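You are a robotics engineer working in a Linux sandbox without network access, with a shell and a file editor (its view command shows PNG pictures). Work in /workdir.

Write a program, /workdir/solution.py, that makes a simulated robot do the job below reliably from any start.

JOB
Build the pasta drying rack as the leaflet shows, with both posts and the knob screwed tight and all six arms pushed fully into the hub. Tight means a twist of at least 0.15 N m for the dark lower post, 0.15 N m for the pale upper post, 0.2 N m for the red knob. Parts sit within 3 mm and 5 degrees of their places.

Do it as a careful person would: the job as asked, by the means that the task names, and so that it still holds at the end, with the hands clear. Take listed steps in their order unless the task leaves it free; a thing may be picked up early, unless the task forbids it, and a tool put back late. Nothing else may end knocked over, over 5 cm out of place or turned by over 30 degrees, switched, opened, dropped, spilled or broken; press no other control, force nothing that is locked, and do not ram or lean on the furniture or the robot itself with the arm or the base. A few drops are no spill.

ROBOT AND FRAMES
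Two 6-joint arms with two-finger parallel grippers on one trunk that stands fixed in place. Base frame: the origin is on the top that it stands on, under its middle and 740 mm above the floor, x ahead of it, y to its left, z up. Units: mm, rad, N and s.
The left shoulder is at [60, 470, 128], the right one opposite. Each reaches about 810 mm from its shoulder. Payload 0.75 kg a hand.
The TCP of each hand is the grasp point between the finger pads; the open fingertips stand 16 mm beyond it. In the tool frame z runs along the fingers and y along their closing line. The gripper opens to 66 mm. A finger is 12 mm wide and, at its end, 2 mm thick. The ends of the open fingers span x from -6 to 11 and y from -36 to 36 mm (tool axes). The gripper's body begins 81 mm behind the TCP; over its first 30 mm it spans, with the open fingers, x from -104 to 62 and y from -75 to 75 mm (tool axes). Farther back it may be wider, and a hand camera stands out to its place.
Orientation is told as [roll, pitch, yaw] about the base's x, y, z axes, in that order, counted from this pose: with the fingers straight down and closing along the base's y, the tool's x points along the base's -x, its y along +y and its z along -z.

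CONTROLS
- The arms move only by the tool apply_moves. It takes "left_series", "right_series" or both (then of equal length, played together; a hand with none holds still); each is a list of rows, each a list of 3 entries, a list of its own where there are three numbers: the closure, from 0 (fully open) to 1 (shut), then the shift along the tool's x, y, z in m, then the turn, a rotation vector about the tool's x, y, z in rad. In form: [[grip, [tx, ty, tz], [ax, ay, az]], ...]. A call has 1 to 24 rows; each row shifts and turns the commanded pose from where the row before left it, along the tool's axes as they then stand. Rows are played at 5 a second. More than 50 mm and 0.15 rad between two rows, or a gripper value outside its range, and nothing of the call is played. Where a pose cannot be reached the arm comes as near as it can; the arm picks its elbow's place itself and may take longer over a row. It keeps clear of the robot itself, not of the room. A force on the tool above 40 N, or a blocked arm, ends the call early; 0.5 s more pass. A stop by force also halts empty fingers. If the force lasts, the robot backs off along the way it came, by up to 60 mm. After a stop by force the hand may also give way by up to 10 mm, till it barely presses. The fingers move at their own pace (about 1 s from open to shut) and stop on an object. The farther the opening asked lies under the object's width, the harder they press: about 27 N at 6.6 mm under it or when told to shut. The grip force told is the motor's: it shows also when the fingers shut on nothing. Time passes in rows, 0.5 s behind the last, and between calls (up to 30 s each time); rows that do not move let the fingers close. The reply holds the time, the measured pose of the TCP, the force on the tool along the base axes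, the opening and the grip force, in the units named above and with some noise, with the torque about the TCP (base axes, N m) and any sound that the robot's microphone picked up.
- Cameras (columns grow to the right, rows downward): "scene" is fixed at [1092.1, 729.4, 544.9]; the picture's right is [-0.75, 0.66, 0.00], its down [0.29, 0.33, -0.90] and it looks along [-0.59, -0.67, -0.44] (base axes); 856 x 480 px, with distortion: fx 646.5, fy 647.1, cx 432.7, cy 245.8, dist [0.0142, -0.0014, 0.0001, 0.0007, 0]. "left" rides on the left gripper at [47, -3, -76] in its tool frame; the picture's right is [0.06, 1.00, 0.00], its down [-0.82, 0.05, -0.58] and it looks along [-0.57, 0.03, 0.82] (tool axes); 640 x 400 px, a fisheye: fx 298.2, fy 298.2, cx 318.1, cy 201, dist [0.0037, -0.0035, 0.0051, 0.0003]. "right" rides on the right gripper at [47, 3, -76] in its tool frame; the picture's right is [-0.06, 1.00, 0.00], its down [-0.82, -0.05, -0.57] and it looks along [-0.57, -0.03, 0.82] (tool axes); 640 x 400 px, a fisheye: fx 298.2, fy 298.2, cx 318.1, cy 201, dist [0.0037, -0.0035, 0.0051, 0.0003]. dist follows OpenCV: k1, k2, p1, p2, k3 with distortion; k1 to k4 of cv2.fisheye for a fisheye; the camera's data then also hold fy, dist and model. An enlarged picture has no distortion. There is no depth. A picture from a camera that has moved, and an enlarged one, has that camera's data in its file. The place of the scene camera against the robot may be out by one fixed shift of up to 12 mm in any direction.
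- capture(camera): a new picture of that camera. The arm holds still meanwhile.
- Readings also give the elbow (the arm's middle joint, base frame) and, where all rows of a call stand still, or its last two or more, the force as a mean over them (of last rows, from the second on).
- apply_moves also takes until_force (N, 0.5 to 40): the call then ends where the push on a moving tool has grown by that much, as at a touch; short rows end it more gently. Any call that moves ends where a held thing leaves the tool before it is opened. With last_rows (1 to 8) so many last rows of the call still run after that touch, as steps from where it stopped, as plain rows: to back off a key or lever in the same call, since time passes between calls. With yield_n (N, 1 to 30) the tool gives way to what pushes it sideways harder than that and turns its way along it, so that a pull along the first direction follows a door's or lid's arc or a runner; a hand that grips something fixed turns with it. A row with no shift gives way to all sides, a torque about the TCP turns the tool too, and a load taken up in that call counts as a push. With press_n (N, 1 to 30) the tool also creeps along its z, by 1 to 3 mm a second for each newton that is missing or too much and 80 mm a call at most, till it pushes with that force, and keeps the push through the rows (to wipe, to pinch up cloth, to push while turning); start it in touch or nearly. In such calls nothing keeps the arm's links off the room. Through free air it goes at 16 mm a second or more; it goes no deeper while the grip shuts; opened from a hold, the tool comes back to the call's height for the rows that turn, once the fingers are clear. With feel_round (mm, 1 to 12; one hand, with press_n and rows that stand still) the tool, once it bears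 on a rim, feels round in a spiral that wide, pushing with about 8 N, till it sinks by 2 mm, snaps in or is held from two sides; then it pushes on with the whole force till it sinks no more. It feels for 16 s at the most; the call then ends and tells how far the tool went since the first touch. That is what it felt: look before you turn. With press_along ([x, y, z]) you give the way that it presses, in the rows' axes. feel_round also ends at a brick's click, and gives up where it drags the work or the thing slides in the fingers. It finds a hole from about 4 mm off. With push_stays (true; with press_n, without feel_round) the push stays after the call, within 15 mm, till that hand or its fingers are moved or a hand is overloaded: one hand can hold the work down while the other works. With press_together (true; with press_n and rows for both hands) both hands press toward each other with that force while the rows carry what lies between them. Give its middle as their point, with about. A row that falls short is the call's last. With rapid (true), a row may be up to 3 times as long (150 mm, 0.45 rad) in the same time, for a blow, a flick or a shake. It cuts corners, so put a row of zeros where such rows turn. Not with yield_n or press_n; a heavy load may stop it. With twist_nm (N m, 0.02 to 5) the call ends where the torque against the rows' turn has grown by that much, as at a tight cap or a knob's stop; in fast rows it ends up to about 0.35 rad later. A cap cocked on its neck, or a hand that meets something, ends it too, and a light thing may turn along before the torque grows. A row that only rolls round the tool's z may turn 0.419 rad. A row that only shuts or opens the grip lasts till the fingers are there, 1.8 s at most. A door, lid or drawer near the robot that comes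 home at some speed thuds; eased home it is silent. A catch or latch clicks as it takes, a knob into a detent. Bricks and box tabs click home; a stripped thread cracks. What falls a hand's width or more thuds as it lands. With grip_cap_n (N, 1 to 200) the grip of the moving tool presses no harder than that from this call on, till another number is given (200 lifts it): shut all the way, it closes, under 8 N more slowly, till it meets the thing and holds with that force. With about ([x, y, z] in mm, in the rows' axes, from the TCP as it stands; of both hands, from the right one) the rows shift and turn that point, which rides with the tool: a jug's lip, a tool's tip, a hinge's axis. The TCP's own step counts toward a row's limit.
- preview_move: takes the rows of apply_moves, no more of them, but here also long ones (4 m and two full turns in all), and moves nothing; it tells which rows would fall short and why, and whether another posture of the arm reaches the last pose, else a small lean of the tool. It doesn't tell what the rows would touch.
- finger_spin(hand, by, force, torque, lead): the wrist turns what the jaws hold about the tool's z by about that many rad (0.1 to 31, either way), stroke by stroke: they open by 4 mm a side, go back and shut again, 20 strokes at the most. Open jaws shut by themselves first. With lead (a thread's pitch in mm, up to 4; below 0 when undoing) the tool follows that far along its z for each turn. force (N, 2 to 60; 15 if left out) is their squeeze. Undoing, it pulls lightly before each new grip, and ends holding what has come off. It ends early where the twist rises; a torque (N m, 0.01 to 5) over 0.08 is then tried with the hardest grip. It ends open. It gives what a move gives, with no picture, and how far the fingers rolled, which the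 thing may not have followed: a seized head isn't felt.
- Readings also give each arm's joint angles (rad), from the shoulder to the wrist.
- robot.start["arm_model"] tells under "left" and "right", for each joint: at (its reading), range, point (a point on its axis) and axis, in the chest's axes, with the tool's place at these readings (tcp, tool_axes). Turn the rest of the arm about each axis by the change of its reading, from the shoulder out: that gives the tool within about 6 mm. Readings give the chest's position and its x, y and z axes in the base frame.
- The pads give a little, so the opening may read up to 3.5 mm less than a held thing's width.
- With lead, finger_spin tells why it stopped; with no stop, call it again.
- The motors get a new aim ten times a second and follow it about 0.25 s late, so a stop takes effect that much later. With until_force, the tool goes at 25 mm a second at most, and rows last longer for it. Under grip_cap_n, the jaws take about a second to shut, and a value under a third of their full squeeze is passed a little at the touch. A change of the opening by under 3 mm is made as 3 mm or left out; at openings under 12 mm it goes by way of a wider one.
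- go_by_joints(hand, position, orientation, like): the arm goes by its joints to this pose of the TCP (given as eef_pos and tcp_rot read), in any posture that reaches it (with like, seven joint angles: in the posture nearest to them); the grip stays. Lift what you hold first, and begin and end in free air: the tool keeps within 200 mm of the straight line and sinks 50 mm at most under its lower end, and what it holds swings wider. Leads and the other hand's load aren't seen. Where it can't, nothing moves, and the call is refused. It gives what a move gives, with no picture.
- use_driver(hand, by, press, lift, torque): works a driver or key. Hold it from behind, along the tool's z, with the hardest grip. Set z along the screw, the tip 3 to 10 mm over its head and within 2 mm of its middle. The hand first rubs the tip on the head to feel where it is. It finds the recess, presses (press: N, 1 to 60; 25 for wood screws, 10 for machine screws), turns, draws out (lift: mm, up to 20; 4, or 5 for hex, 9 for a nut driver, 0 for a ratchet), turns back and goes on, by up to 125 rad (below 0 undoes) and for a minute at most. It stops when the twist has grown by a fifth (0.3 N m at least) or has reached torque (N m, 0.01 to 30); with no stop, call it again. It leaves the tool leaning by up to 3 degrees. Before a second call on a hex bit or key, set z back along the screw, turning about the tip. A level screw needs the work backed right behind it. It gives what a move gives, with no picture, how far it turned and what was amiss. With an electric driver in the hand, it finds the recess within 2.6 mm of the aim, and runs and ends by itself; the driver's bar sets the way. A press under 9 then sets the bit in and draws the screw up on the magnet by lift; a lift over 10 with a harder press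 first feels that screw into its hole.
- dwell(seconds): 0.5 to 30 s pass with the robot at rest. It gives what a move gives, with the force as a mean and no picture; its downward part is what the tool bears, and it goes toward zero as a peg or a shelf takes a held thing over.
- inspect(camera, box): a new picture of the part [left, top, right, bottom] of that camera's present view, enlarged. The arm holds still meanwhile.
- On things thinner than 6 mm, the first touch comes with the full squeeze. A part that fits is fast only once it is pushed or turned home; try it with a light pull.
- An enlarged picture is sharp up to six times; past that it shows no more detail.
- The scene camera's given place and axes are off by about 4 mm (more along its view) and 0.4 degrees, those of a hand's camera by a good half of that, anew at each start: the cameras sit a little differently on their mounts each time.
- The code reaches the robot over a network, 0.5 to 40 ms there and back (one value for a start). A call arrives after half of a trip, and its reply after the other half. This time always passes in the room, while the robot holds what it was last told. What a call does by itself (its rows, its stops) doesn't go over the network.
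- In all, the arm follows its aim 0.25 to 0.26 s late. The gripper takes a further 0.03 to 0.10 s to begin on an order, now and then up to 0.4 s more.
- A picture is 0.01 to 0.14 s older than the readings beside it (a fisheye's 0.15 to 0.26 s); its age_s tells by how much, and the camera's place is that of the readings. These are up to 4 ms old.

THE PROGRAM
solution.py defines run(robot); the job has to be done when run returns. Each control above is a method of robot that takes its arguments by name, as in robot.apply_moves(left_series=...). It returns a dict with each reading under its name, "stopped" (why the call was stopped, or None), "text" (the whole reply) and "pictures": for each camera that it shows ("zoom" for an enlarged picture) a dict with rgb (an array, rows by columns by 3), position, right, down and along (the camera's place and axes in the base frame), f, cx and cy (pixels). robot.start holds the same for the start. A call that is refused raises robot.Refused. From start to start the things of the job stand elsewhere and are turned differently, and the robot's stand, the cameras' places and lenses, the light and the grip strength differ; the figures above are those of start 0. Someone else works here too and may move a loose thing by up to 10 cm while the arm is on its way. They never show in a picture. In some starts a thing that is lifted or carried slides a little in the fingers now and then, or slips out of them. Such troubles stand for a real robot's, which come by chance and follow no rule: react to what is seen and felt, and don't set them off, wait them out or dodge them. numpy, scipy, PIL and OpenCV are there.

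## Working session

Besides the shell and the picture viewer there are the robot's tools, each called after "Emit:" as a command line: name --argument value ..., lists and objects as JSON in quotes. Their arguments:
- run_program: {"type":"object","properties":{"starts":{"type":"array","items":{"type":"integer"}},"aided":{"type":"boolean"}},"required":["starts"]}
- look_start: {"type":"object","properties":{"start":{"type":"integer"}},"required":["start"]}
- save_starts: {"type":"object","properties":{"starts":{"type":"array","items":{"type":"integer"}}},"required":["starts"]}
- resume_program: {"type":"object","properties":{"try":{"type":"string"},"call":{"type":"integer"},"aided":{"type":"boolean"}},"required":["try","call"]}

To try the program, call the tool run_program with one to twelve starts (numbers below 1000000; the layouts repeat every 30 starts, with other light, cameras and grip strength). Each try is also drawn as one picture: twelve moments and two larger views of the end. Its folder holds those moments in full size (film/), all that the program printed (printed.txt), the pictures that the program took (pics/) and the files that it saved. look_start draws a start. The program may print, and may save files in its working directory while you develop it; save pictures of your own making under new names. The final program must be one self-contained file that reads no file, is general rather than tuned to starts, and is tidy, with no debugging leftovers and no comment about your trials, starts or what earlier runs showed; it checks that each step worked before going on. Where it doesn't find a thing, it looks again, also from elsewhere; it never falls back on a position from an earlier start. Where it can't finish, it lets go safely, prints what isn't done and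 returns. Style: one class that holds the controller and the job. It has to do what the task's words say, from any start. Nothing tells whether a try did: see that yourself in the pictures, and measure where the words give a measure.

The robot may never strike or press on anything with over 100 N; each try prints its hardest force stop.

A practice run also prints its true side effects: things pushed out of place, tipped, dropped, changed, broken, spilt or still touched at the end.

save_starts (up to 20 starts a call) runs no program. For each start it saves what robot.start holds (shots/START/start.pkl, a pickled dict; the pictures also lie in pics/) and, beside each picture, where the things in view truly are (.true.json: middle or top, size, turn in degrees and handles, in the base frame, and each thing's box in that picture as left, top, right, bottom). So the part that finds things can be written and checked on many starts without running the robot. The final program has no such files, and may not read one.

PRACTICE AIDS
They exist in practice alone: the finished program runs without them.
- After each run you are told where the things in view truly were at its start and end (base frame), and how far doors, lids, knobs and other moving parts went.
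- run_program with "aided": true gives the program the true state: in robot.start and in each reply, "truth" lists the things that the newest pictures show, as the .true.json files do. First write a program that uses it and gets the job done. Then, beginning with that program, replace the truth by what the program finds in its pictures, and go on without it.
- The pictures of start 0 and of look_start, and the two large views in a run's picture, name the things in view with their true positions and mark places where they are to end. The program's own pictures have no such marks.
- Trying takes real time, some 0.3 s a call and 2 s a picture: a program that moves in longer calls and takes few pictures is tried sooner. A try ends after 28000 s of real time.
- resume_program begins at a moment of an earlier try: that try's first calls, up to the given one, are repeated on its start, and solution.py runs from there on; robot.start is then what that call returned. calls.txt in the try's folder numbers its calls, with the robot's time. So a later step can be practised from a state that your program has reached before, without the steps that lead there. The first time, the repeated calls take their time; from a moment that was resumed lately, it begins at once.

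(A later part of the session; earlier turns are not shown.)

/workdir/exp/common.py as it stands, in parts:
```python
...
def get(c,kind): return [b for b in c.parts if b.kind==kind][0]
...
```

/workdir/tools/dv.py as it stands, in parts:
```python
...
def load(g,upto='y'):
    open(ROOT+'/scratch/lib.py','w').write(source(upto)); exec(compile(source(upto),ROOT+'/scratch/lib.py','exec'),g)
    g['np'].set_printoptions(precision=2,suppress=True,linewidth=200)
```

```bash
cd /workdir; cat src/p_rack.py
```

```text
    # ------------------------------------------------------------ the place of the rack

    def site_cost(self, site):
        """How awkward the work on a rack at this site would be."""
        costs = [ease_at(arm, site + np.outer(heights, EZ)) for arm, heights in ((self.left, (200, 290)), (self.right, (100, 300)))]
        spokes = [ease_at(arm, [site + EZ * 227 + heading(rad(a)) * 130 * arm.side for a in (50, 110)]) for arm in self.arms]
        return np.minimum(np.r_[costs, spokes], 25).sum() + 6 * np.exp(-self.foot_room(site) / 15)

    def foot_room(self, site):
        """The gap between a foot at this site and the nearest thing that is not part of the rack."""
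        gaps = [tray_distance(apply(inv(b.at), site)) if b.kind == "tray" else distance(b, site + EZ * 12)
                for b in self.parts + self.fixtures if b not in self.rack]
        return min(gaps + [700 - site[0]]) - SPAN["foot"][2]

    def best_sites(self):
        """Sites to which the foot has a free straight way, the best first, with what is gained by going there."""
        here = self.foot.at[:3, 3]
        room = min(self.foot_room(here) - 1, 10)
        sites = [site for site in np.mgrid[350:540:20, -120:121:20, 0:1].reshape(3, -1).T + EZ * here[2]
                 if min(self.foot_room(here + (site - here) * s) for s in np.linspace(0.1, 1, 10)) > room]
        now = self.site_cost(here)
        return sorted(((now - self.site_cost(site), site) for site in sites), key=lambda pair: -pair[0])

    def place_foot(self):
        """Draws the foot by its stud to where both hands can work on the rack."""
        for _ in range(20):
            self.locate(self.foot)
            choices = [(gain, site) for gain, site in self.best_sites() if gain > 1.5]
            plans = (self.plan_drag(site) for _, site in choices[:8] + choices[8::6])
            plan = next((plan for plan in plans if plan is not None), None)
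            if plan is None:
                return
            self.drag(*plan)

    def plan_drag(self, site):
        """A grasp of the foot's stud that takes it to a site, if it can by the push of one pad rather than by friction."""
        way = site - self.foot.at[:3, 3]
        options = [(arm, tool, cost - 6 * (unit(way) @ (self.foot.at @ tool)[:3, 1]) ** 2)
                   for arm in self.arms for tool, _, cost in grasps(self.foot)]
        totals = [cost + joints_for(arm, np.array([backed(self.foot.at @ tool, 45)] + [
            shifted(self.foot.at @ tool, way * s) for s in np.linspace(0, 1, 6)]))[1].max() for arm, tool, cost in options]
        for i in np.argsort(totals)[:min(40, np.isfinite(totals).sum())]:
            arm, tool = options[i][0], self.foot.at @ options[i][1]
            ends = [backed(end, length) for end in (tool, shifted(tool, way)) for length in (0, 20, 45)]
            path = [shifted(tool, way * s) for s in np.linspace(0, 1, 8)]
            if (self.clearances(arm, joints_for(arm, np.array(ends[:3]))[0], 30).min() > 1.0
                    and self.clearances(arm, joints_for(arm, np.array(path + ends[3:]))[0], 30, without=self.rack).min() > 3):
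                return Record(arm=arm, pose=options[i][1], width=8, opening=30), site
        return None

    def drag(self, grasp, site):
        arm, foot = grasp.arm, self.foot
        if self.grip(foot, grasp):
            start, way = arm.joints.at, site - foot.at[:3, 3]
            self.lower(arm, shifted(start, way), 8.0, 3)
            self.relax(arm)
            moved = (arm.joints.at - start)[:3, 3] * [1, 1, 0]
            self.set_fingers(arm, grasp.opening)
            reset(foot.links[0], shifted(foot.at, moved))
            blur(foot.links[0], (6, 6, 0.5), (0.15, 0.15, 0))
            self.place_parts()
            self.back_off(arm, 40)
            self.sees(foot, [self.near_view(arm, foot), self.far_view(foot)])
        self.park(arm)

    # ------------------------------------------------------------ stacking and screwing

    def look_at_rack(self, arm, body):
        """Measures the rack's upper end anew, with the part that is on top. The rack may have slid and turned."""
        stack, state = self.rack[-3:], self.belief_now()
        for doubt, share in ((1.5, 0.5), (11.0, 0.5), (5.0, 0.0)):
            blur(self.foot.links[0], (doubt, doubt, 0.05), (0.03, 0.03, 0))
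            if self.hub in stack:
                blur(self.hub.links[-1], 0.02, (0, 0, 2 * doubt))
            top = apply(body.at, [0, 0, SPAN[body.kind][1]])
            window = top + np.array([[x, y, z] for x in (-22, 22) for y in (-22, 22) for z in (-60, 35)])
            if (body in self.look(stack, [self.picture(arm.camera, window), self.picture(self.scene, window)])
                    and borne_out(body, share) and self.height_over_seat(body) > -1.0 - max(self.rise, 0)):
                return
            self.go_back_to(state)
        raise RuntimeError(f"the {NAMES[body.kind]} is not seen on the rack")

    def height_over_seat(self, body):
        return (inv(self.foot.at) @ body.at)[2, 3] - SEATS[body.kind][0] - self.rise

    def sits_on_stud(self, body, hands=(), axes=np.eye(3)):
        """Looks whether a part that is out of the hand rests on the rack's stud, and if so counts it to the rack."""
        height = self.height_over_seat(body) if body in self.rack else THREADS[body.kind]
        self.rack = [b for b in self.rack if b is not body]
        self.forget(body)
        own = body.links[-1]
        reset(own, pose(EZ * (SEATS[body.kind][0] + self.rise + height), axes))
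        blur(own, (0.3, 0.3, 1.5), (0.5, 0.5, (8 if hands else 20) * (body is self.hub)))
        blur(self.foot.links[0], (1.0, 1.0, 0.05), (0.03, 0.03, 0))
        body.links = [*self.foot.links, own]
        self.remember(body)
        seen = self.sees(body, [self.near_view(arm, body) for arm in hands] + [self.far_view(body)], self.rack[-2:])
        say('sits', seen, self.height_over_seat(body), own.at[:2, 3], np.degrees(own.at[:2, 2]))
        if seen and self.height_over_seat(body) < THREADS[body.kind] + 3:
            self.rack.append(body)
        else:
            self.forget(body)
        return body in self.rack

    def set_on_stud(self, arm):
        """Lowers the load onto the rack's stud and lets go of it there."""
        body, name = arm.load, NAMES[arm.load.kind]
        seat, tip = np.array(SEATS[body.kind]) + self.rise
        rest, hold = seat + THREADS[body.kind], body.links[-1]
        for goals in seat_poses(body.kind):
            tools = self.foot.at @ goals @ inv(hold.at)
            costs = np.maximum(joints_for(arm, tools)[1], joints_for(arm, lifted(tools, tip + 16 - rest))[1])
            best = self.free_goal(arm, tools, costs, arm.opening + 14, [body])
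            if best is not None:
                break
        else:
            self.lay_aside(arm)
            raise RuntimeError(f"the {name} cannot be brought to its place as it is held")
        axes = goals[best, :3, :3]

        def tool_at(height):
            return self.foot.at @ pose(EZ * height, axes) @ inv(hold.at)

        def look():
            if not self.look_at_load(arm, self.rack, helpers):
                raise RuntimeError(f"the {name} is not seen over its stud")

        self.travel(arm, self.solved(arm, tool_at(tip + 16)))
        helpers = [arm.other] if self.look_on(arm.other, apply(self.foot.at, EZ * tip)) else []
        say('witness', len(helpers), chained(arm.other.camera.links)[:3, 3] - apply(self.foot.at, EZ * tip))
        for _ in range(5):
            for height in (tip + 5, tip + 3):
                look()
                self.slide(arm, tool_at(height), 5.0, 0.7, hold.at[:3, 3])
            say('hover', (inv(self.foot.at) @ body.at)[:3, 3], np.degrees(body.at[:2, 2]))
            self.lower(arm, tool_at(rest - 3))
            look()
            say('down', (inv(self.foot.at) @ body.at)[:3, 3], np.degrees(body.at[:2, 2]), arm.force)
            if self.height_over_seat(body) < rest - seat + min(2.5, (tip - rest) / 2):
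                break
            self.slide(arm, lifted(arm.joints.at, tip + 8 - seat - self.height_over_seat(body)), 4.0)
        else:
            raise RuntimeError(f"the {name} does not go onto its stud")
        self.release(arm, arm.opening + 20)
        self.back_off(arm, 25)
        if not self.sits_on_stud(body, [arm, *helpers], axes):
            raise RuntimeError(f"the {name} did not stay on its stud")
        self.park_both()

    def mount(self, body):
        """Gets a part onto the rack from wherever it is."""
        self.locate(self.foot)
        if self.knows(body) and body not in self.rack or not self.sits_on_stud(body):
            holder = next((arm for arm in self.arms if arm.load is body), None)
            if holder:
                self.look_at_load(holder)
            self.set_on_stud(holder or self.fetch(body, [self.foot.at @ goals for goals in seat_poses(body.kind)]))

    def best_stroke(self, arm, body):
        """What an arm's best clockwise stroke is worth, and its tool poses from the part's collar."""
        height, width = COLLARS[body.kind]
        tools, options = pose(apply(body.at, EZ * height)) @ CONES, [(0, None)]
        q, costs = joints_for(arm, tools)
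        costs = np.maximum(costs, joints_for(arm, backed(tools, 8))[1])
        for t, up in np.ndindex(costs.shape[:2]):
            usable = costs[t, up] < 5.5
            if usable.sum() > 5:
                usable[usable] = self.clearances(arm, q[t, up, usable], width + 24, without=[body]) > 5
            joined = usable & np.roll(usable, 1) & (np.abs(q[t, up] - np.roll(q[t, up], 1, 0)).max(1) < 0.5)
            for first in np.flatnonzero(usable & ~joined):
                steps = (first + np.arange(STEPS)) % STEPS
                steps = steps[:1 + np.argmin(np.r_[joined[steps[1:]], False])]
                options.append(((len(steps) - 1) / (1 + TILTS[t] / 40), CONES[t, up, steps]))
        return max(options, key=lambda option: option[0])

    def plan_strokes(self, body):
        """The arm that turns a part and its stroke, if it can be such that the other hand holds the foot meanwhile."""
        collar, options = pose(apply(body.at, EZ * COLLARS[body.kind][0])), []
        for arm in self.arms:
            worth, stroke = self.best_stroke(arm, body)
            if worth > 2.5:
                held = self.plan_hold(arm.other, self.solved(arm, collar @ stroke[::2])) is not None
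                options.append((worth * (1 + 2 * held), arm, stroke))
        if not options:
            raise RuntimeError(f"no hand can turn the {NAMES[body.kind]}")
        return max(options, key=lambda option: option[0])[1:]

    def plan_hold(self, arm, beside):
        """A tool pose with a fingertip on the foot, clear of the other arm's postures; or None."""
        places = [pose(self.foot.at[:3, 3] + heading(rad(a) * arm.side) * 52 + EZ * 25) for a in range(40, 181, 20)]
        tools = (np.array(places)[:, None] @ backed(CONES[2:].reshape(-1, 4, 4), 13)).reshape(-1, 4, 4)
        tilts = np.arccos(-tools[:, 2, 2])
        apart = norm((backed(tools, 110) - self.foot.at)[:, :2, 3], axis=1)
        costs = np.maximum(joints_for(arm, lifted(tools, -15))[1], joints_for(arm, lifted(tools, 25))[1])
        costs += tilts ** 2 + 8 * np.exp(-apart / 50)
        order = np.argsort(costs)[:np.isfinite(costs).sum()]
        for some in (order[first:first + 20] for first in range(0, len(order), 20)):
            room = np.min([self.clearances(arm, joints_for(arm, lifted(tools[some], z))[0], 0, None, [self.foot], beside)
                           for z in (0, 25)], axis=0)
            if room.max() > 11:
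                return tools[some[np.argmax(room > 11)]]
        return None

    def hold_foot(self, arm, beside):
        """Presses a fingertip on the foot, clear of the other arm's postures; tells whether a way was found."""
        tool = self.plan_hold(arm, beside)
        if tool is not None:
            self.set_fingers(arm, 0.0)
            self.travel(arm, self.solved(arm, lifted(tool, 22)))
            self.slide(arm, lifted(tool, 6), 8.0, 3.0)
            self.lower(arm, lifted(tool, -16), 5.0)
        return tool is not None

    def turn_once(self, arm, tools, width, press):
        """Grips at the first of the tool poses, goes through the others pressing down, lets go and returns."""
        if norm((arm.joints.at - tools[0])[:3, 3]) > 2.2:
            self.slide(arm, tools[0], 6.0, 2.2)
        arm.asked = 0.0
        self.glide([(arm, list(self.solved(arm, tools[1:])))], 15.0, False, press, self.foot.at[:3, 3])
        say('  end', arm.joints.at[:3, 3] - tools[-1][:3, 3], 'T', arm.torque, 'F', arm.force, arm.opening)
        if arm.opening < width / 2:
            raise RuntimeError("the fingers have lost the part that they were turning")
        arm.asked = width + 24
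        self.glide([(arm, list(self.solved(arm, tools[::-1])))], 20.0)

    def screw_tight(self, body):
        """Turns a part, stroke by stroke, till it goes down no more and the fingers slip on it or the heavy foot turns
        along. Near the seat the strokes are short, as slipping fingers walk off the part and a turning foot wanders."""
        height, width = COLLARS[body.kind]
        arm, stroke = self.plan_strokes(body)
        say('stroke', arm.name, len(stroke), np.degrees(np.arccos(-stroke[0][2, 2])))

        def tools():
            poses = pose(apply(body.at, EZ * height)) @ stroke
            poses = poses[np.isfinite(joints_for(arm, poses)[1])]
            if len(poses) < max(3, len(stroke) / 2):
                raise RuntimeError(f"the {NAMES[body.kind]} has got out of reach")
            return poses

        arm.asked = width + 24
        self.travel(arm, self.solved(arm, backed(tools()[0], 8)))
        self.look_at_rack(arm, body)
        held = self.hold_foot(arm.other, self.solved(arm, tools())[::2])
        say('held', held, arm.other.force, arm.other.joints.at[:3, 3])
        if held:
            self.look_at_rack(arm, body)
        gap, driven, earlier, wandered = self.height_over_seat(body), 0.0, [], 0
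        while gap > 1.5 or not any(driven - then > 0.9 and before - gap < 0.45 for then, before in earlier):
            if driven > THREADS[body.kind] + 5:
                raise RuntimeError(f"the {NAMES[body.kind]} does not go down its thread")
            earlier.append((driven, gap))
            steps, site = max(int((gap - 0.9) / PITCH * STEPS), STEPS // 4), self.foot.at[:3, 3]
            for _ in range(np.clip(steps // (len(stroke) - 1), 1, 3 if held else 1)):
                poses = tools()[:steps + 1]
                self.turn_once(arm, poses, width, 4.5 * (gap - driven + earlier[-1][0] > THREADS[body.kind] - 1.8))
                driven += PITCH * (len(poses) - 1) / STEPS
            blur(body.links[-1], (0.1, 0.1, 2.0), (0.1, 0.1, 0))
            self.look_at_rack(arm, body)
            gap = max(self.height_over_seat(body), gap - driven + earlier[-1][0] - 0.4)
            say('gap %.2f' % (driven - earlier[-1][0]), gap, self.foot.at[:3, 3], body.links[-1].at[:2, 3], np.degrees(body.links[-1].at[:2, 2]))
            wandered += earlier[-1][1] < 1.6 and norm(self.foot.at[:3, 3] - site) > 6.5
            if wandered > (body is self.knob):
                break
        if held:
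            self.slide(arm.other, lifted(arm.other.joints.at, 25), 6.0)
        self.park(arm.other)
        self.park(arm)

    def add_to_rack(self, body):
        self.mount(body)
        if body is not self.hub:
            self.screw_tight(body)
```

```bash
cd /workdir; cat src/n_handle.py
```

```text
    # ------------------------------------------------------------ taking and setting down

    def plan_grasp(self, arm, body, goals, way=15 * EZ):
        """The easiest free grasp of a part that also brings it to one of the goal poses, coming from that far beside
        it, with the hand's camera looking along that way; or None."""
        poses, widths, costs = (np.array(column) for column in zip(*grasps(body)))
        tools = body.at @ poses
        costs = costs + np.max([joints_for(arm, t)[1] for t in (tools, backed(tools, 45), lifted(tools, 25))], axis=0)
        usable = np.flatnonzero(np.isfinite(costs))
        if not len(usable) or not len(goals):
            return None
        ends = goals[None] @ poses[usable, None]
        later = np.maximum(joints_for(arm, ends)[1], joints_for(arm, pose(way) @ ends)[1])
        later[ends[..., :3, 0] @ (way * [1, 1, 0]) < 0] = np.inf
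        total = costs[usable] + later.min(1)
        for i in np.argsort(total)[:min(250, np.isfinite(total).sum())]:
            g = usable[i]
            opening = self.free_opening(arm, body, tools[g], widths[g])
            if opening and self.free_goal(arm, ends[i], later[i], widths[g] + 14, [body], 4) is not None:
                return Record(arm=arm, pose=poses[g], width=widths[g], opening=opening, cost=total[i])
        return None

    def free_opening(self, arm, body, tool, width):
        """An opening with which the fingers can get to a grasp and close there without meeting anything, or None."""
        way, best = joints_for(arm, np.array([backed(tool, length) for length in (0, 8, 18, 30, 45)]))[0], None
        for gap in np.minimum(width + np.arange(0, 25, 6), FULL_OPENING):
            if self.clearances(arm, way[:1], gap, without=[body])[0] < 1.4:
                break
            if gap > width + 5 and self.clearances(arm, way, gap).min() > 1.4:
                best = gap
        return best if best and best >= min(width + 12, FULL_OPENING) else None

    def free_goal(self, arm, tools, costs, opening, without, most=40):
        """The index of the cheapest of the tool poses at which the hand is clear and can draw back, or None."""
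        for i in np.argsort(costs)[:min(most, np.isfinite(costs).sum())]:
            way = joints_for(arm, np.array([tools[i], backed(tools[i], 20)]))[0]
            if self.clearances(arm, way, opening, without=without).min() > 2.0:
                return i
        return None

    def near_view(self, arm, *bodies):
        return self.picture(arm.camera, np.vstack([apply(b.at, skin(b.kind)) for b in bodies]), 14.0)

    def far_view(self, *bodies):
        return self.picture(self.scene, np.vstack([apply(b.at, skin(b.kind)) for b in bodies]), 14.0)

    def unsettle(self, body, shift, turn_by):
        """Allows for a loose part having been shifted and turned on what it rests on."""
        on_side = abs(body.at[2, 2]) < 0.9
        rock, tilt = (0.25 * shift, 0.25 * turn_by) if on_side else (0.1, 0.1)
        own, spin = body.links[-1], turn_by * (on_side or body.kind in ("hub", "tray"))
        blur(own, (shift, shift, rock), (tilt, tilt, spin), about=apply(own.at @ inv(body.at), middle(body)))

    def take_stock(self):
        """Checks the loose things against new pictures, and seeks those that are not where they were. What is not found
        elsewhere is still taken to be in its old place."""
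        self.park_both()
        far, fixed = self.far_views(), [*self.rack, *self.spokes.values(), self.left.load, self.right.load]
        for things in (self.trays, [self.foot, self.dark, self.pale, self.hub, self.knob, *self.dowels]):
            doubted = []
            for body in (b for b in things if self.knows(b) and b not in fixed):
                self.unsettle(body, 0.7, 0.4)
                if not self.sees(body, far) and body.support[:, 1].max() >= 25:
                    doubted.append((body, body.links))
            for body, _ in doubted:
                self.forget(body)
            for body in (b for b in things if not self.knows(b)):
                self.find(body, far)
                say('sought', body.kind, self.knows(body), middle(body))
            for body, links in (pair for pair in doubted if not self.knows(pair[0])):
                body.links = links
                self.remember(body)

    def locate(self, body):
        """Measures a loose part anew. If it is not where it was, all cameras seek it."""
        if self.knows(body):
            self.unsettle(body, 3.0, 3.0)
            view = self.far_view(body)
            seen = self.sees(body, [view])
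            if seen and borne_out(body, 0.8) and body is not self.knob or self.find(body, [view], keep=seen):
                return
        self.forget(body)
        self.take_stock()
        if self.knows(body):
            return
        far, side = self.far_views() + self.far_views((150, 360)), np.sign(body.at[1, 3])
        if self.find(body, far, tries=16):
            return
        for arm in sorted((arm for arm in self.arms if not arm.load), key=lambda arm: -arm.side * side):
            for q in self.lookouts(arm):
                if self.clearances(arm, [q], arm.asked)[0] > 20 and self.route(arm, q):
                    self.travel(arm, q)
                    if self.find(body, [self.picture(arm.camera)], far):
                        self.park(arm)
                        return
            self.park(arm)
        raise RuntimeError(f"the {NAMES[body.kind]} is not to be found")

    def grip(self, body, grasp):
        """Closes the fingers on a part; tells whether they hold it."""
        arm = grasp.arm
        arm.asked = grasp.opening
        self.travel(arm, self.solved(arm, backed(body.at @ grasp.pose, 45)))
        for gap, doubt in ((14, 4.0), (0, 1.0)):
            before = middle(body)
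            self.unsettle(body, doubt, doubt)
            if not self.sees(body, [self.near_view(arm, body)]):
                self.unsettle(body, 5.0, 3.0)
                near, far = self.picture(arm.camera), self.far_view(body)
                if not (self.sees(body, [near, far]) and (borne_out(body, 0.45) or self.sees(body, [near]))):
                    self.find(body, [near], [far])
                    return False
            way = joints_for(arm, np.array([backed(body.at @ grasp.pose, length) for length in (0, 14)]))
            if norm(middle(body) - before) > 14 or not np.isfinite(way[1]).all():
                return False
            self.slide(arm, backed(body.at @ grasp.pose, gap), 8.0, 1.2)
        self.set_fingers(arm, 0.0)
        if not grasp.width - 5 < arm.opening < grasp.width + 3:
            self.set_fingers(arm, grasp.opening)
            self.back_off(arm, 40)
            return False
        return True

    def attach(self, arm, body):
        """The closing fingers centre a part between them and turn its axis parallel to the pads."""
        hold, own = inv(arm.joints.at) @ body.at, body.links[-1]
        axis, point = hold[:3, 2], pinched(hold)
        hold = shifted(turned(hold, swing(axis, unit(axis * [1, 0, 1])), point), -EY * point[1])
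        reset(own, hold)
        blur(own, (1.2, 0.4, 1.2), (1.0, 2.0, 1.0), about=np.zeros(3))
        body.links, arm.load = [arm.joints, own], body
        self.place_parts()

    def holds(self, arm):
        return arm.load is not None and arm.opening > 5.0

    def release(self, arm, opening, parent=None):
        """Opens the fingers; the part stays where it is, on its own or as a part of the parent."""
        body, own = arm.load, arm.load.links[-1]
        reset(own, body.at if parent is None else inv(parent.at) @ body.at)
        body.links, arm.load, arm.inside = [own] if parent is None else [*parent.links, own], None, False
        self.set_fingers(arm, opening)

    def look_at_load(self, arm, rack=(), helpers=()):
        """Measures how a part sits in the fingers, in which it may have slid, and the rack under it, also with the
        helping hands' cameras. Tells whether they were seen."""
        body = arm.load
        for shift, tilt in ((0.7, 1.0), (5.0, 8.0), (8.0, 16.0)):
            blur(body.links[-1], (shift, 0.1, shift), (0.2 * tilt, tilt, 0.2 * tilt), about=np.zeros(3))
            if rack:
                blur(self.foot.links[0], (shift, shift, 0.05), (0.03, 0.03, 0))
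            points = np.vstack([apply(b.at, skin(b.kind)) for b in (body, *rack[-1:])])
            points = points[points[:, 2] > body.at[2, 3] - 75] if rack else points
            views = [self.picture(camera, points, 14.0) for camera in [hand.camera for hand in (arm, *helpers)] + [self.scene]]
            if not self.holds(arm):
                raise RuntimeError(f"the {NAMES[body.kind]} slipped out of the fingers")
            seen = self.look([body, *rack], views)
            if body in seen and len(seen) > bool(rack):
                return True
        return False

    def take(self, body, grasp):
        """Grips and lifts a part; tells whether the fingers got it."""
        arm = grasp.arm
        if not self.grip(body, grasp):
            self.park(arm)
            return False
        self.attach(arm, body)
        self.slide(arm, lifted(arm.joints.at, 25), 5.0)
        self.look_at_load(arm)
        return True

    def best_grasp(self, body, goals, way, arms):
        plans = [plan for plan in (self.plan_grasp(arm, body, goals, way) for arm in arms) if plan]
        return min(plans, key=lambda plan: plan.cost, default=None)

    def free_rests(self, body, arms):
        """Some poses, each with its rolls, in which a part would lie clear of everything and near one of the arms."""
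        others, rests = [b for b in self.parts + self.fixtures if b is not body], []
        for arm in arms:
            for place in np.mgrid[250:560:25, -475:476:25, 0:1].reshape(3, -1).T:
                toward = (arm.shoulder - place)[:2]
                for angle in rad(np.arange(-90, 91, 30)) if 230 < norm(toward) < 560 else ():
                    at = shifted(lying(body.kind, azimuth(toward) + angle), place + EZ * floor_under(others, place))
                    rests.append((at, abs(norm(toward) - 380) / 8))
        poses, costs = (np.array(column) for column in zip(*rests))
        points = skin(body.kind) @ poses[:, :3, :3].swapaxes(1, 2) + poses[:, None, :3, 3]
        points[..., 2] = points[..., 2].min(1, keepdims=True) + 12
        room = np.min([distance(b, points).min(1) for b in others], axis=0)
        best = []
        for at in (poses[i] for i in np.argsort(costs - np.minimum(room, 45)) if room[i] > 11):
            if len(best) < 28 and all(norm(at[:3, 3] - old[:3, 3]) > 70 or at[:3, 2] @ old[:3, 2] < 0.95 for old in best):
                best.append(at)
        return [spun(at, 6 if body is self.hub else 24) for at in best]

    def plan_transfer(self, body, goals, way, arms):
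        """A grasp and the poses on the table from which the part can then be brought to one of the goals; or None."""
        options = []
        for rests in self.free_rests(body, arms):
            first = self.best_grasp(body, rests, 15 * EZ, [arm for arm in self.arms if not arm.load])
            body.at = rests[0]
            second = first and self.best_grasp(body, goals, way, arms)
            self.place_parts()
            options += [(first.cost + second.cost, first, rests)] if second else []
            if len(options) == 5:
                break
        return min(options, key=lambda option: option[0])[1:] if options else None

    def fetch(self, body, choices, way=15 * EZ, arms=None):
        """Picks a part up so that it can be brought to a goal pose, from the first of several sets that allows it, and
        returns the arm that holds it. A part that lies awkwardly is first laid down in a better way."""
        arms = arms or self.arms
        self.take_stock()
        for _ in range(6):
            self.locate(body)
            grasp = next(filter(None, (self.best_grasp(body, goals, way, arms) for goals in choices)), None)
            say('grasp', body.kind, grasp and (grasp.arm.name, round(grasp.cost, 1), grasp.width, grasp.opening, round(np.degrees(np.arccos(-grasp.pose[2, 2]))), inv(grasp.pose)[:3, 3], (body.at @ grasp.pose)[2, :3]))
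            if grasp:
                if self.take(body, grasp):
                    return grasp.arm
                continue
            transfer = self.plan_transfer(body, choices[-1], way, arms)
            say('transfer', transfer and (transfer[0].arm.name, round(transfer[0].cost, 1), round(np.degrees(np.arccos(-transfer[0].pose[2, 2]))), transfer[1][0][:3, 3], transfer[1][0][:3, 2]))
            if not transfer:
                self.forget(body)
            elif self.take(body, transfer[0]):
                self.put_down(transfer[0].arm, transfer[1])
        raise RuntimeError(f"the {NAMES[body.kind]} cannot be picked up")

    def put_down(self, arm, goals):
        """Lays the load down at the handiest of the goal poses."""
        body, width = arm.load, arm.opening
        tools = goals @ inv(body.links[-1].at)
        costs = np.maximum(joints_for(arm, tools)[1], joints_for(arm, lifted(tools, 15))[1])
        best = self.free_goal(arm, tools, costs + 2 * np.abs(tools[:, 2, 1]), width + 14, [body], 150)
        if best is None:
            raise RuntimeError(f"there is no free place for the {NAMES[body.kind]}")
        self.travel(arm, self.solved(arm, lifted(tools[best], 15)))
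        self.look_at_load(arm)
        tool = goals[best] @ inv(body.links[-1].at)
        self.slide(arm, lifted(tool, 4), 5.0, 1.2)
        self.lower(arm, lifted(tool, -2.0))
        self.release(arm, width + 16)
        reset(body.links[-1], goals[best])
        allow_for_rest(body, 5.0)
        self.back_off(arm, 20)
        self.park(arm)

    def lay_aside(self, arm):
        self.put_down(arm, np.vstack(self.free_rests(arm.load, [arm])))

    def lower(self, arm, tool, stride=2.5, times=1):
        """Slides toward a pose against some resistance, harder each time, but learns nothing lasting from that."""
        lead = arm.lead
        for _ in range(times):
            if self.glide([(arm, self.line(arm, tool))], stride):
                break
        arm.lead = lead
```

```bash
cd /workdir; grep -nE "straighten|let go|pushed|left in|TROUBLE|PAIR" runs/031_start124/log.txt | cut -c1-260 | head -70; grep -n "def watch" -A14 tools/hooks.py
```

```text
246:[521] PAIR 2 102.76 yaws [12.0, 35.0, -1.0, 42.0, -122.0] rel [23.0, -36.0, 43.0, -164.0] knob-pale -121.00
298:[612] left in hub [439.8   9.9 214.6] yaw 102.4 depth [8.6 7.4] off80 [-0.9 -0.4] [ 0.6 -1.2] |F| [8, 13]
316:[649] pushed hub [439.4   8.9 214.5] yaw 103.1 depth [18.2 19.2] off80 [-1.2 -2.3] [ 0.6 -0.2] |F| [5, 9]
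327:[666] straighten hub [440.1   8.7 214.2] yaw 43.3 depth [17.8 18.5] off80 [-2.  -1.9] [-3.   1.3] |F| [19, 5]
330:[670] straighten hub [440.5   8.7 214.1] yaw 43.3 depth [18.2 18.2] off80 [-0.9 -2.5] [-2.5  0.2] |F| [17, 1]
333:[674] straighten hub [440.2   8.7 214.1] yaw 43.2 depth [18.3 18.7] off80 [ 0.3 -1.5] [-1.7 -0. ] |F| [2, 9]
336:[678] straighten hub [440.4   8.3 214.1] yaw 43.2 depth [18.2 18.4] off80 [ 0.5 -1.3] [-1.2 -0.3] |F| [12, 10]
339:[682] straighten hub [440.5   7.9 214.1] yaw 43.2 depth [17.6 18.2] off80 [0.9 0.6] [-0.7 -0.5] |F| [19, 5]
342:[686] straighten hub [440.4   8.  214. ] yaw 43.3 depth [18.4 18.4] off80 [-0.6  0.2] [-0.4  0.7] |F| [3, 9]
345:[694] let go hub [440.2   8.3 213.8] yaw 43.3 depth [18.5 18. ] off80 [-0.8  0.5] [ 1.9 -2.9] |F| [12, 8]
348:[704] left in hub [439.9   8.4 213.8] yaw 43.4 depth [18.2 18.1] off80 [-0.8  0.5] [ 1.7 -2.8] |F| [4, 10]
364:[729] pushed hub [441.8   9.1 213.8] yaw 44.2 depth [18.3 18.4] off80 [1.  2.9] [-1.4 -3.2] |F| [1, 5]
373:[746] straighten hub [442.7   8.3 213.8] yaw 43.6 depth [18.5 18.6] off80 [0.9 2.9] [-0.2 -0.5] |F| [4, 5]
376:[750] straighten hub [442.7   8.3 213.8] yaw 43.6 depth [18.7 18.6] off80 [-0.  -0.6] [-0.2 -0.2] |F| [9, 3]
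379:[757] let go hub [442.6   8.6 213.8] yaw 43.6 depth [18.7 18.2] off80 [-0.2 -0.6] [ 0.1 -3.2] |F| [6, 5]
382:[766] left in hub [442.5   8.8 213.7] yaw 43.7 depth [18.5 18.2] off80 [-0.2 -0.6] [-0.1 -3.1] |F| [3, 4]
392:[785] pushed hub [443.5   8.2 213.8] yaw 44.3 depth [18.3 18.6] off80 [1.5 2.8] [-0.6 -3.4] |F| [5, 3]
401:[803] straighten hub [443.6   8.2 213.8] yaw 44.2 depth [18.5 18.6] off80 [1.1 2.8] [-0.5 -1.3] |F| [3, 4]
404:[807] straighten hub [443.5   8.3 213.7] yaw 44.1 depth [18.3 18.6] off80 [1.1 0.8] [0.1 1.1] |F| [16, 5]
407:[811] straighten hub [443.9   8.3 213.7] yaw 44.2 depth [18.5 18.9] off80 [-0.2  0.6] [0.  0.3] |F| [16, 11]
410:[818] let go hub [443.6   8.5 213.7] yaw 44.2 depth [18.8 18.1] off80 [-0.4  0.7] [ 0.2 -2.9] |F| [8, 3]
413:[826] left in hub [443.3   8.8 213.6] yaw 44.3 depth [18.5 18.2] off80 [-0.4  0.7] [ 0.2 -2.9] |F| [7, 1]
423:[852] pushed hub [444.    8.8 213.6] yaw 44.8 depth [18.2 18.5] off80 [2.  2.5] [-1.1 -3.2] |F| [8, 8]
432:[867] straighten hub [444.6   8.  213.8] yaw 44.7 depth [18.6 18.5] off80 [1.4 3. ] [-0.9 -3.2] |F| [2, 5]
435:[871] straighten hub [444.6   8.3 213.8] yaw 44.7 depth [18.7 18.8] off80 [0.4 0.4] [-0.   0.1] |F| [4, 7]
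438:[878] let go hub [444.3   8.3 213.7] yaw 44.7 depth [18.8 18.3] off80 [0.3 0.5] [ 0.2 -3.3] |F| [12, 6]
441:[887] left in hub [444.    8.8 213.6] yaw 44.8 depth [18.6 18.4] off80 [0.3 0.5] [ 0.2 -3.2] |F| [1, 4]
453:[917] pushed hub [446.4   9.7 213.6] yaw 45.7 depth [18.3 18.6] off80 [1.1 2.8] [-1.1 -3.2] |F| [11, 5]
462:[933] straighten hub [446.8   9.2 213.8] yaw 45.2 depth [18.6 18.6] off80 [1.  2.9] [-0.  -1.1] |F| [2, 1]
465:[937] straighten hub [446.8   9.2 213.8] yaw 45.2 depth [18.6 18.7] off80 [ 0.8 -0. ] [0.3 0.1] |F| [11, 2]
468:[941] straighten hub [447.    9.  213.8] yaw 45.2 depth [18.7 18.5] off80 [ 0.1 -0.2] [0.2 0.2] |F| [2, 1]
471:[948] let go hub [447.    9.3 213.8] yaw 45.3 depth [18.8 17.7] off80 [-0.1 -0.1] [ 0.3 -3.2] |F| [15, 4]
474:[957] left in hub [446.7   9.8 213.6] yaw 45.3 depth [18.6 17.8] off80 [-0.  -0.1] [ 0.3 -3.2] |F| [1, 7]
487:[985] pushed hub [449.6  14.3 213.6] yaw 46.8 depth [18.5 18.6] off80 [-0.4  2.1] [-0.9 -3.5] |F| [6, 5]
496:[1000] straighten hub [449.8  14.1 213.8] yaw 46.7 depth [18.5 18.5] off80 [-0.3  2.5] [-0.8 -3.3] |F| [10, 9]
499:[1004] straighten hub [450.   14.3 213.8] yaw 46.7 depth [18.6 18.8] off80 [0.1 1.4] [-0.   1.5] |F| [3, 11]
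502:[1008] straighten hub [449.9  14.5 213.8] yaw 46.7 depth [18.7 18.8] off80 [ 0.2 -0.3] [0.2 1.2] |F| [12, 7]
505:[1012] straighten hub [450.   14.5 213.9] yaw 46.7 depth [18.7 18.9] off80 [ 0.4 -0.5] [0.3 0.5] |F| [8, 3]
508:[1019] let go hub [449.9  14.4 213.9] yaw 46.7 depth [18.7 18.3] off80 [ 0.5 -0.6] [ 0.4 -3.5] |F| [14, 6]
511:[1027] left in hub [449.7  14.7 213.8] yaw 46.8 depth [18.5 18.3] off80 [ 0.4 -0.6] [ 0.3 -3.5] |F| [2, 6]
521:[1053] pushed hub [453.7  19.5 213.8] yaw 47.4 depth [18.5 18.5] off80 [0.2 2.1] [-0.4 -3.2] |F| [2, 4]
522:[1053] TROUBLE finish_pair a wooden arm does not stand straight Traceback (most recent call last):
537:[1077] straighten hub [453.9  19.2 214. ] yaw 47.3 depth [18.6 18.7] off80 [-0.8  3. ] [ 0.2 -1.7] |F| [3, 1]
540:[1081] straighten hub [453.8  19.5 213.9] yaw 47.3 depth [18.8 18.9] off80 [-0.3 -1.1] [ 0.2 -0. ] |F| [16, 1]
543:[1085] straighten hub [453.5  19.6 214. ] yaw 47.3 depth [18.8 18.8] off80 [ 0.4 -0.6] [0.2 0.1] |F| [12, 4]
546:[1092] let go hub [453.8  19.4 213.9] yaw 47.4 depth [18.7 18.5] off80 [ 0.4 -0.4] [ 0.1 -2.6] |F| [3, 18]
549:[1099] left in hub [453.6  19.6 213.9] yaw 47.4 depth [18.7 18.5] off80 [ 0.3 -0.4] [ 0.1 -2.6] |F| [9, 2]
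561:[1127] pushed hub [456.9  23.1 213.8] yaw 48.7 depth [18.7 18.5] off80 [-0.8  1.5] [-0.2 -2.8] |F| [8, 5]
570:[1143] straighten hub [457.2  22.7 214. ] yaw 48.6 depth [18.6 18.6] off80 [-0.9  1.8] [ 0.6 -0.9] |F| [1, 5]
573:[1147] straighten hub [457.   23.1 214. ] yaw 48.7 depth [18.7 18.7] off80 [-0.3 -1.1] [0.2 0.3] |F| [3, 5]
576:[1151] straighten hub [456.9  22.8 214. ] yaw 48.6 depth [18.6 18.7] off80 [ 0.3 -0.7] [0.2 0.5] |F| [12, 4]
579:[1158] let go hub [457.1  22.8 214.1] yaw 48.6 depth [18.8 18.8] off80 [ 0.4 -0.4] [0.1 0.5] |F| [5, 3]
580:[1163] PAIR DONE 0 hub ([459.0, 22.0, 232.0], -12.0, 0) | az48 r81.5 lat0.7 z227 yaw1 t8 | az-132 r81.5 lat0.7 z228 yaw1 t12 low []
581:[1164] PAIR 3 108.60 yaws [-42.0, -19.0, -55.0, -12.0, -176.0] rel [23.0, -36.0, 43.0, -164.0] knob-pale -121.00
629:[1274] left in hub [458.   22.8 214.4] yaw 108.5 depth [9.1 7.3] off80 [-0.7  0.1] [ 0.9 -1.2] |F| [3, 4]
649:[1313] pushed hub [458.1  22.1 214.3] yaw 108.6 depth [18.8 19.3] off80 [ 0.7 -2.3] [ 0.4 -0.3] |F| [8, 7]
660:[1328] straighten hub [461.3  22.1 214.3] yaw 44.8 depth [18.3 18.6] off80 [-2.6 -1.7] [-3.2 -0. ] |F| [19, 3]
663:[1332] straighten hub [461.6  23.3 214.4] yaw 44.8 depth [18.4 18.6] off80 [-1.4 -1.8] [-2.9 -0.1] |F| [7, 18]
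666:[1336] straighten hub [462.3  23.  214.3] yaw 45.3 depth [18.3 18.6] off80 [-0.1 -0.9] [-2.8 -0.8] |F| [9, 9]
669:[1340] straighten hub [462.8  22.1 214.3] yaw 45.7 depth [18.6 18.6] off80 [0.3 1.5] [-2.6 -0.3] |F| [14, 3]
672:[1344] straighten hub [463.1  22.  214.3] yaw 45.7 depth [18.7 18.6] off80 [0.1 0.3] [-1.9 -0.3] |F| [10, 6]
675:[1348] straighten hub [463.2  21.6 214.3] yaw 45.9 depth [18.7 18.6] off80 [-0.1  0.1] [-1.4 -0.1] |F| [8, 3]
678:[1356] let go hub [462.9  21.3 214.2] yaw 46.2 depth [18.7 18.7] off80 [-0.2  0.1] [-0.9  0.9] |F| [4, 4]
679:[1362] PAIR DONE 1 hub ([465.0, 19.0, 232.0], -74.0, 0) | az-14 r81.3 lat0.7 z226 yaw0 t8 | az166 r82.5 lat-0.1 z227 yaw0 t12 | az45 r81.3 lat-0.7 z227 yaw0 t6 | az-135 r82.0 lat-1.4 z228 yaw-1 t8 low []
680:[1363] PAIR 4 106.16 yaws [-104.0, -81.0, -117.0, -74.0, 122.0] rel [23.0, -36.0, 43.0, -164.0] knob-pale -121.00
745:[1496] left in hub [463.7  19.6 214.2] yaw 105.9 depth [6.6 7.1] off80 [ 0.  -1.6] [ 0.9 -0.2] |F| [5, 3]
768:[1542] pushed hub [464.   19.1 214.2] yaw 105.8 depth [18.6 19.1] off80 [-0.4 -2.2] [-0.2 -0.2] |F| [5, 5]
779:[1559] straighten hub [464.   19.  214.2] yaw 105.9 depth [18.5 19. ] off80 [ 0.  -1.4] [-0.5  0.5] |F| [2, 5]
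782:[1563] straighten hub [464.5  17.9 214.4] yaw 105.8 depth [18.4 19. ] off80 [-0.1 -1.2] [-0.4  0.6] |F| [8, 4]
785:[1567] straighten hub [464.6  17.9 214.4] yaw 105.9 depth [18.5 19.1] off80 [-0.1  0.4] [-0.4  0.7] |F| [3, 4]
```

```bash
cd /workdir; sed -n 376,380p runs/031_start124/log.txt | cut -c1-300; sed -n 1,3p runs/031_start124/calls.txt | cut -c1-400; awk '$0 ~ /t *= *7[45][0-9]/' runs/031_start124/calls.txt | head -3 | cut -c1-300; ls runs/031_start124 | head -20; cat tools/replay.py | head -60; grep -n "PINCH\b\|PINCH_REACH\|LEANS =\|KEEP_IN\|PUSHER =" src/b_shapes.py src/f_grasps.py src/e_arm.py
```

```text
[750] straighten hub [442.7   8.3 213.8] yaw 43.6 depth [18.7 18.6] off80 [-0.  -0.6] [-0.2 -0.2] |F| [9, 3]
[757]   look 0.9s pale+[[35/40]/[68/68]/[70/71]][-0.1  0.4 -0. ] hub+[[172/175]/[208/209]/[229/243]][-0.   0.4 -0. ] knob+[[90/92]/[111/121]/[122/122]][-0.   0.4 -0. ] tool 0.4 0.2
[757]   look 0.5s arm+[[178/180]/[0/0]/[130/131]][-0.1 -0.4 -0.1] arm+[[27/31]/[171/178]/[146/146]][ 0.  -0.2  0.1] tool 0.2 0.3
[757] let go hub [442.6   8.6 213.8] yaw 43.6 depth [18.7 18.2] off80 [-0.2 -0.6] [ 0.1 -3.2] |F| [6, 5]
[766]   look 0.7s pale+[[68/72]/[82/86]/[70/71]][-0.2  0.4 -0.1] hub+[[250/261]/[251/258]/[230/241]][-0.2  0.3 -0.1] knob+[[106/113]/[65/70]/[122/122]][-0.2  0.3 -0.1] tool 0.4 0.6
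1 0.8 s go_by_joints
2 0.8 s inspect
3 5.0 s apply_moves
calls.txt
film
film.png
log.pkl
log.txt
look_0002.jpg
look_0005.jpg
look_0012.jpg
look_0014.jpg
look_0016.jpg
look_0019.jpg
look_0022.jpg
look_0024.jpg
look_0026.jpg
look_0029.jpg
look_0031.jpg
look_0034.jpg
look_0038.jpg
look_0049.jpg
look_0052.jpg
# python3 tools/replay.py RUN CALL METHOD [skip [checkpoint 'code using c']] -> scratch/rp_RUN_CALL.pkl = (builder dict, args) on entering METHOD once CALL calls are made
import sys,os,pickle,json,glob
run,N,method=sys.argv[1],int(sys.argv[2]),sys.argv[3]; skip=[int(sys.argv[4]) if len(sys.argv)>4 else 0]
D='/workdir/runs/'+run; W='/workdir/scratch/rp_%s_%d'%(run,N); os.makedirs(W,exist_ok=True); os.chdir(W); RUN=run
exec(compile(open(D+'/solution.py').read(),D+'/solution.py','exec'))
REC=pickle.load(open(D+'/log.pkl','rb')); FILES=[f for f in sorted(glob.glob(D+'/pics/*.png'),key=lambda f:int(os.path.basename(f).split('_')[0])) if not os.path.basename(f).startswith('000')]
class Rep:
    Refused=KeyError
    def __init__(s):
        s.start=pickle.load(open(D+'/start.pkl' if os.path.exists(D+'/start.pkl') else '/workdir/shots/%s/start.pkl'%RUN.split('start')[1],'rb')); s.i=0
    def __getattr__(s,name):
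        if name.startswith('__'): raise AttributeError(name)
        def f(**kw):
            pic=('inspect','capture')
            if name not in pic and REC[s.i]['call'] in pic: return dict([d for d in REC[:s.i] if d['call'] not in pic][-1])
            while name in pic and REC[s.i]['call'] not in pic: ME[0].note_readings(REC[s.i]); s.i+=1
            d=dict(REC[s.i]); s.i+=1; POS[0]=s.i
            if name in('inspect','capture'):
                p=FILES.pop(0); j=json.load(open(p[:-3]+'json')); j['rgb']=cv2.imread(p)[...,::-1].copy(); d['pictures']={os.path.basename(p)[:-4].split('_')[1]:j}
            return d
        return f
_m=getattr(RackBuilder,method)
def hook(self,*a,**k):
    if POS[0]>=N:
        if skip[0]==0:
            self.robot=None; pickle.dump((self.__dict__,a,k),open(W+'.pkl','wb')); print('saved at',POS[0],flush=True); os._exit(0)
        skip[0]-=1
    return _m(self,*a,**k)
setattr(RackBuilder,method,hook); checkpoint=lambda *a:None
ME=[None]; POS=[0]; _c=RackBuilder.call
def call2(self,*a,**k): ME[0]=self; return _c(self,*a,**k)
RackBuilder.call=call2; R=Rep()
if len(sys.argv)>5:
    c=resumed(R,D+'/state_%s.pkl'%sys.argv[5]); R.i=POS[0]=BASE[0]; del FILES[:sum(d['call'] in('inspect','capture') for d in REC[:R.i])]
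    RackBuilder.build_stand=lambda s:None; RackBuilder.__init__=lambda s,r:s.__dict__.update(c.__dict__); exec(sys.argv[6])
else: main(R)
src/f_grasps.py:99:PUSHER, PUSH, KEEP_IN = np.array([-5.2, 0.0, 1.0]), 33.5, 6.0
src/f_grasps.py:101:PINCH, PINCH_REACH = np.array([PAD_X, 0.0, 2.0]), 115.0
src/f_grasps.py:104:ROLLS, LEANS = rad(np.arange(-180, 180, 3)), np.arange(-60, 61, 10)
```

```bash
cd /workdir; cat > scratch/lg124.py <<'E'
import pickle,numpy as np
from scipy.spatial.transform import Rotation as R
np.set_printoptions(precision=1,suppress=True,linewidth=200)
REC=pickle.load(open('runs/031_start124/log.pkl','rb'))
print(REC[0].keys())
for lo,hi in((738,760),(1145,1160)):
  for i,d in enumerate(REC):
    t=d.get('time_s')
    if t and lo<=t<=hi:
        ax=R.from_euler('xyz',d['right_tcp_rot']).as_matrix()@np.diag([-1,1,-1.])
        print(i+1,t,d['call'],np.array(d['right_eef_pos']),'y',np.round(ax[:,1],2).tolist(),'z',np.round(ax[:,2],2).tolist(),d['right_opening'],np.array(d['right_ft_force']),d.get('stopped'))
  print()
E
python3 scratch/lg124.py; grep -n "^\[75[07]\]" runs/031_start124/log.txt | cut -c1-120; ls runs/031_start124/look_* | wc -l
```

```text
dict_keys(['stopped', 'text', 'time_s', 'left_eef_pos', 'left_tcp_rot', 'left_ft_force', 'left_torque', 'left_opening', 'left_grasp_force', 'left_joint angles', 'left_elbow', 'right_eef_pos', 'right_tcp_rot', 'right_ft_force', 'right_torque', 'right_opening', 'right_grasp_force', 'right_joint angles', 'right_elbow', 'chest position', 'chest axes', 'call', 'real', 'kw', 'n', 'aim', 'q', 'lead'])
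320 738.5 apply_moves [431.5 -47.8  34. ] y [0.98, 0.2, 0.06] z [-0.05, 0.52, -0.86] 0.0 [-0.8 -1.8 10.3] None
321 743.1 apply_moves [431.  -47.4  35.1] y [0.98, 0.2, 0.06] z [-0.05, 0.52, -0.86] 0.0 [-4.2 -3.  12.5] None
322 747.8 apply_moves [431.  -47.7  33.9] y [0.98, 0.2, 0.06] z [-0.05, 0.52, -0.86] 0.0 [-2.5 -3.9 10.7] None
325 751.4 apply_moves [429.9 -47.9  57.3] y [0.98, 0.2, 0.05] z [-0.06, 0.51, -0.86] 0.0 [ 5.2  5.2 -1.5] None
326 756.8 apply_moves [ 286.5 -520.7  256.9] y [0.01, 1.0, -0.01] z [0.2, -0.01, -0.98] 0.0 [ 2.1 -2.3  2.2] None

494 1148.5 apply_moves [431.9 -47.8  34.1] y [0.98, 0.19, 0.06] z [-0.05, 0.52, -0.85] 0.0 [-0.1 -1.  11.5] None
495 1153.4 apply_moves [431.9 -47.8  34.1] y [0.98, 0.19, 0.06] z [-0.05, 0.52, -0.85] 0.0 [-0.2 -0.6 12.3] None
498 1158.8 apply_moves [431.9 -47.8  34.1] y [0.98, 0.19, 0.06] z [-0.05, 0.52, -0.85] 0.0 [-0.2 -0.7 11.9] None

374:[750]   look 1.0s pale+[[5/6]/[30/32]/[70/71]][ 0.   0.1 -0. ] hub+[[102/106]/[77/80]/[223/236]][ 0.   0.1 -0. ] kno
375:[750]   look 0.5s arm+[[166/168]/[0/0]/[114/114]][-0.1 -0.3 -0.2] arm+[[8/9]/[159/162]/[121/121]][ 0.1 -0.1  0.2] to
376:[750] straighten hub [442.7   8.3 213.8] yaw 43.6 depth [18.7 18.6] off80 [-0.  -0.6] [-0.2 -0.2] |F| [9, 3]
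377:[757]   look 0.9s pale+[[35/40]/[68/68]/[70/71]][-0.1  0.4 -0. ] hub+[[172/175]/[208/209]/[229/243]][-0.   0.4 -0. ]
378:[757]   look 0.5s arm+[[178/180]/[0/0]/[130/131]][-0.1 -0.4 -0.1] arm+[[27/31]/[171/178]/[146/146]][ 0.  -0.2  0.1] 
379:[757] let go hub [442.6   8.6 213.8] yaw 43.6 depth [18.7 18.2] off80 [-0.2 -0.6] [ 0.1 -3.2] |F| [6, 5]
258
```

```bash
cd /workdir; grep -n "def say" -A6 tools/hooks.py; cat > scratch/lg124.py <<'E'
import pickle,numpy as np
from scipy.spatial.transform import Rotation as R
np.set_printoptions(precision=1,suppress=True,linewidth=200)
REC=pickle.load(open('runs/031_start124/log.pkl','rb'))
for lo,hi in((738,760),(1145,1160)):
  for i,d in enumerate(REC):
    t=d.get('time_s')
    if lo<=i+1<=hi:
        if 'right_tcp_rot' not in d: print(i+1,d['call']); continue
        ax=R.from_euler('xyz',d['right_tcp_rot']).as_matrix()@np.diag([-1,1,-1.])
        print(i+1,t,d['call'],np.array(d['right_eef_pos']),'y',np.round(ax[:,1],2).tolist(),'z',np.round(ax[:,2],2).tolist(),d['right_opening'],np.array(d['right_ft_force']),d.get('stopped'))
  print()
E
python3 scratch/lg124.py
```

```text
4:def say(*a):
5-    print('[%d]'%(len(LOG)+BASE[0]),*[('%.2f'%x if isinstance(x,float) else x) for x in a],file=TXT); TXT.flush()
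6-_call=RackBuilder.call
7-def call(self,name,**kw):
8-    t0=time.time(); r=_call(self,name,**kw); t0=time.time()-t0
9-    d={k:v for k,v in r.items() if k not in('pictures','truth')}; d['call']=name; d['real']=t0; d['kw']=kw; d['n']=len(LOG)+1+BASE[0]
10-    d['aim']=[a.aim.copy() for a in self.arms]; d['q']=[a.q.copy() for a in self.arms]; d['lead']=[a.lead.copy() for a in self.arms]
738 inspect
739 inspect
740 1536.2 apply_moves [361.8 -66.8 225.1] y [-0.72, 0.69, -0.06] z [0.29, 0.22, -0.93] 33.9 [-1.3 -1.9  0.4] None
741 1538.0 apply_moves [361.  -68.2 224.7] y [-0.72, 0.69, -0.06] z [0.28, 0.22, -0.93] 33.9 [-2.6 -4.1 -4. ] None
742 1539.1 apply_moves [361.1 -68.1 224.9] y [-0.72, 0.69, -0.06] z [0.28, 0.22, -0.93] 33.9 [-2.2 -3.6 -3.2] None
743 1540.2 apply_moves [361.5 -68.2 225.2] y [-0.72, 0.69, -0.06] z [0.28, 0.22, -0.93] 8.2 [-2.7 -3.8 -0.5] None
744 inspect
745 inspect
746 inspect
747 1543.6 apply_moves [361.3 -68.2 225.5] y [-0.72, 0.69, -0.06] z [0.28, 0.22, -0.93] 8.2 [-1.3 -2.9  0.2] None
748 inspect
749 inspect
750 inspect
751 1546.7 apply_moves [361.5 -68.1 225.7] y [-0.72, 0.69, -0.06] z [0.28, 0.22, -0.93] 8.2 [-1.4 -1.9  0.4] None
752 1547.6 apply_moves [361.9 -67.7 225.6] y [-0.73, 0.69, -0.06] z [0.28, 0.22, -0.93] 34.2 [3.1 5.  4.6] None
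753 1550.2 apply_moves [361.8 -67.8 225.3] y [-0.73, 0.69, -0.06] z [0.28, 0.22, -0.93] 34.2 [2.6 3.2 3.2] None
754 1553.4 apply_moves [353.9 -75.  252.9] y [-0.73, 0.68, -0.06] z [0.28, 0.22, -0.93] 34.2 [2.3 4.7 0.7] None
755 inspect
756 inspect
757 inspect
758 1560.8 apply_moves [354.  -75.2 253.7] y [-0.73, 0.68, -0.06] z [0.28, 0.22, -0.93] 34.2 [2.2 4.5 1.2] None
759 1561.5 apply_moves [354.  -75.2 253.8] y [-0.73, 0.68, -0.06] z [0.28, 0.22, -0.93] 34.2 [2.7 5.2 1.5] None
760 1566.9 apply_moves [ 288.1 -519.3  248.9] y [-0.0, 1.0, 0.03] z [0.19, 0.03, -0.98] 34.2 [-0.3  0.1  0.1] None

1145 inspect
1146 inspect
1147 inspect
1148 2171.1 apply_moves [383.2 -61.7 225. ] y [-0.77, 0.63, -0.06] z [0.26, 0.23, -0.94] 7.8 [-2.3 -3.4 -0.2] None
1149 inspect
1150 inspect
1151 inspect
1152 2174.0 apply_moves [383.3 -61.5 225.3] y [-0.77, 0.63, -0.06] z [0.26, 0.23, -0.94] 7.8 [-0.7 -1.8 -0.4] None
1153 2175.1 apply_moves [383.3 -61.4 225.4] y [-0.77, 0.63, -0.06] z [0.26, 0.23, -0.94] 33.9 [-0.8 -3.2 -1.9] None
1154 2177.6 apply_moves [383.5 -61.3 225.6] y [-0.77, 0.63, -0.06] z [0.26, 0.23, -0.94] 33.9 [-0.6 -1.1 -1.5] None
1155 2180.4 apply_moves [376.  -68.5 254.9] y [-0.77, 0.63, -0.06] z [0.26, 0.23, -0.94] 33.9 [ 1.7  1.3 -2.5] None
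1156 inspect
1157 inspect
1158 inspect
1159 2187.3 apply_moves [375.4 -68.6 256.7] y [-0.77, 0.63, -0.06] z [0.27, 0.23, -0.94] 33.9 [ 1.9  1.9 -1.6] None
1160 2188.1 apply_moves [375.4 -68.6 256.9] y [-0.77, 0.63, -0.06] z [0.27, 0.23, -0.94] 33.9 [ 1.6  1.4 -2. ] None
```

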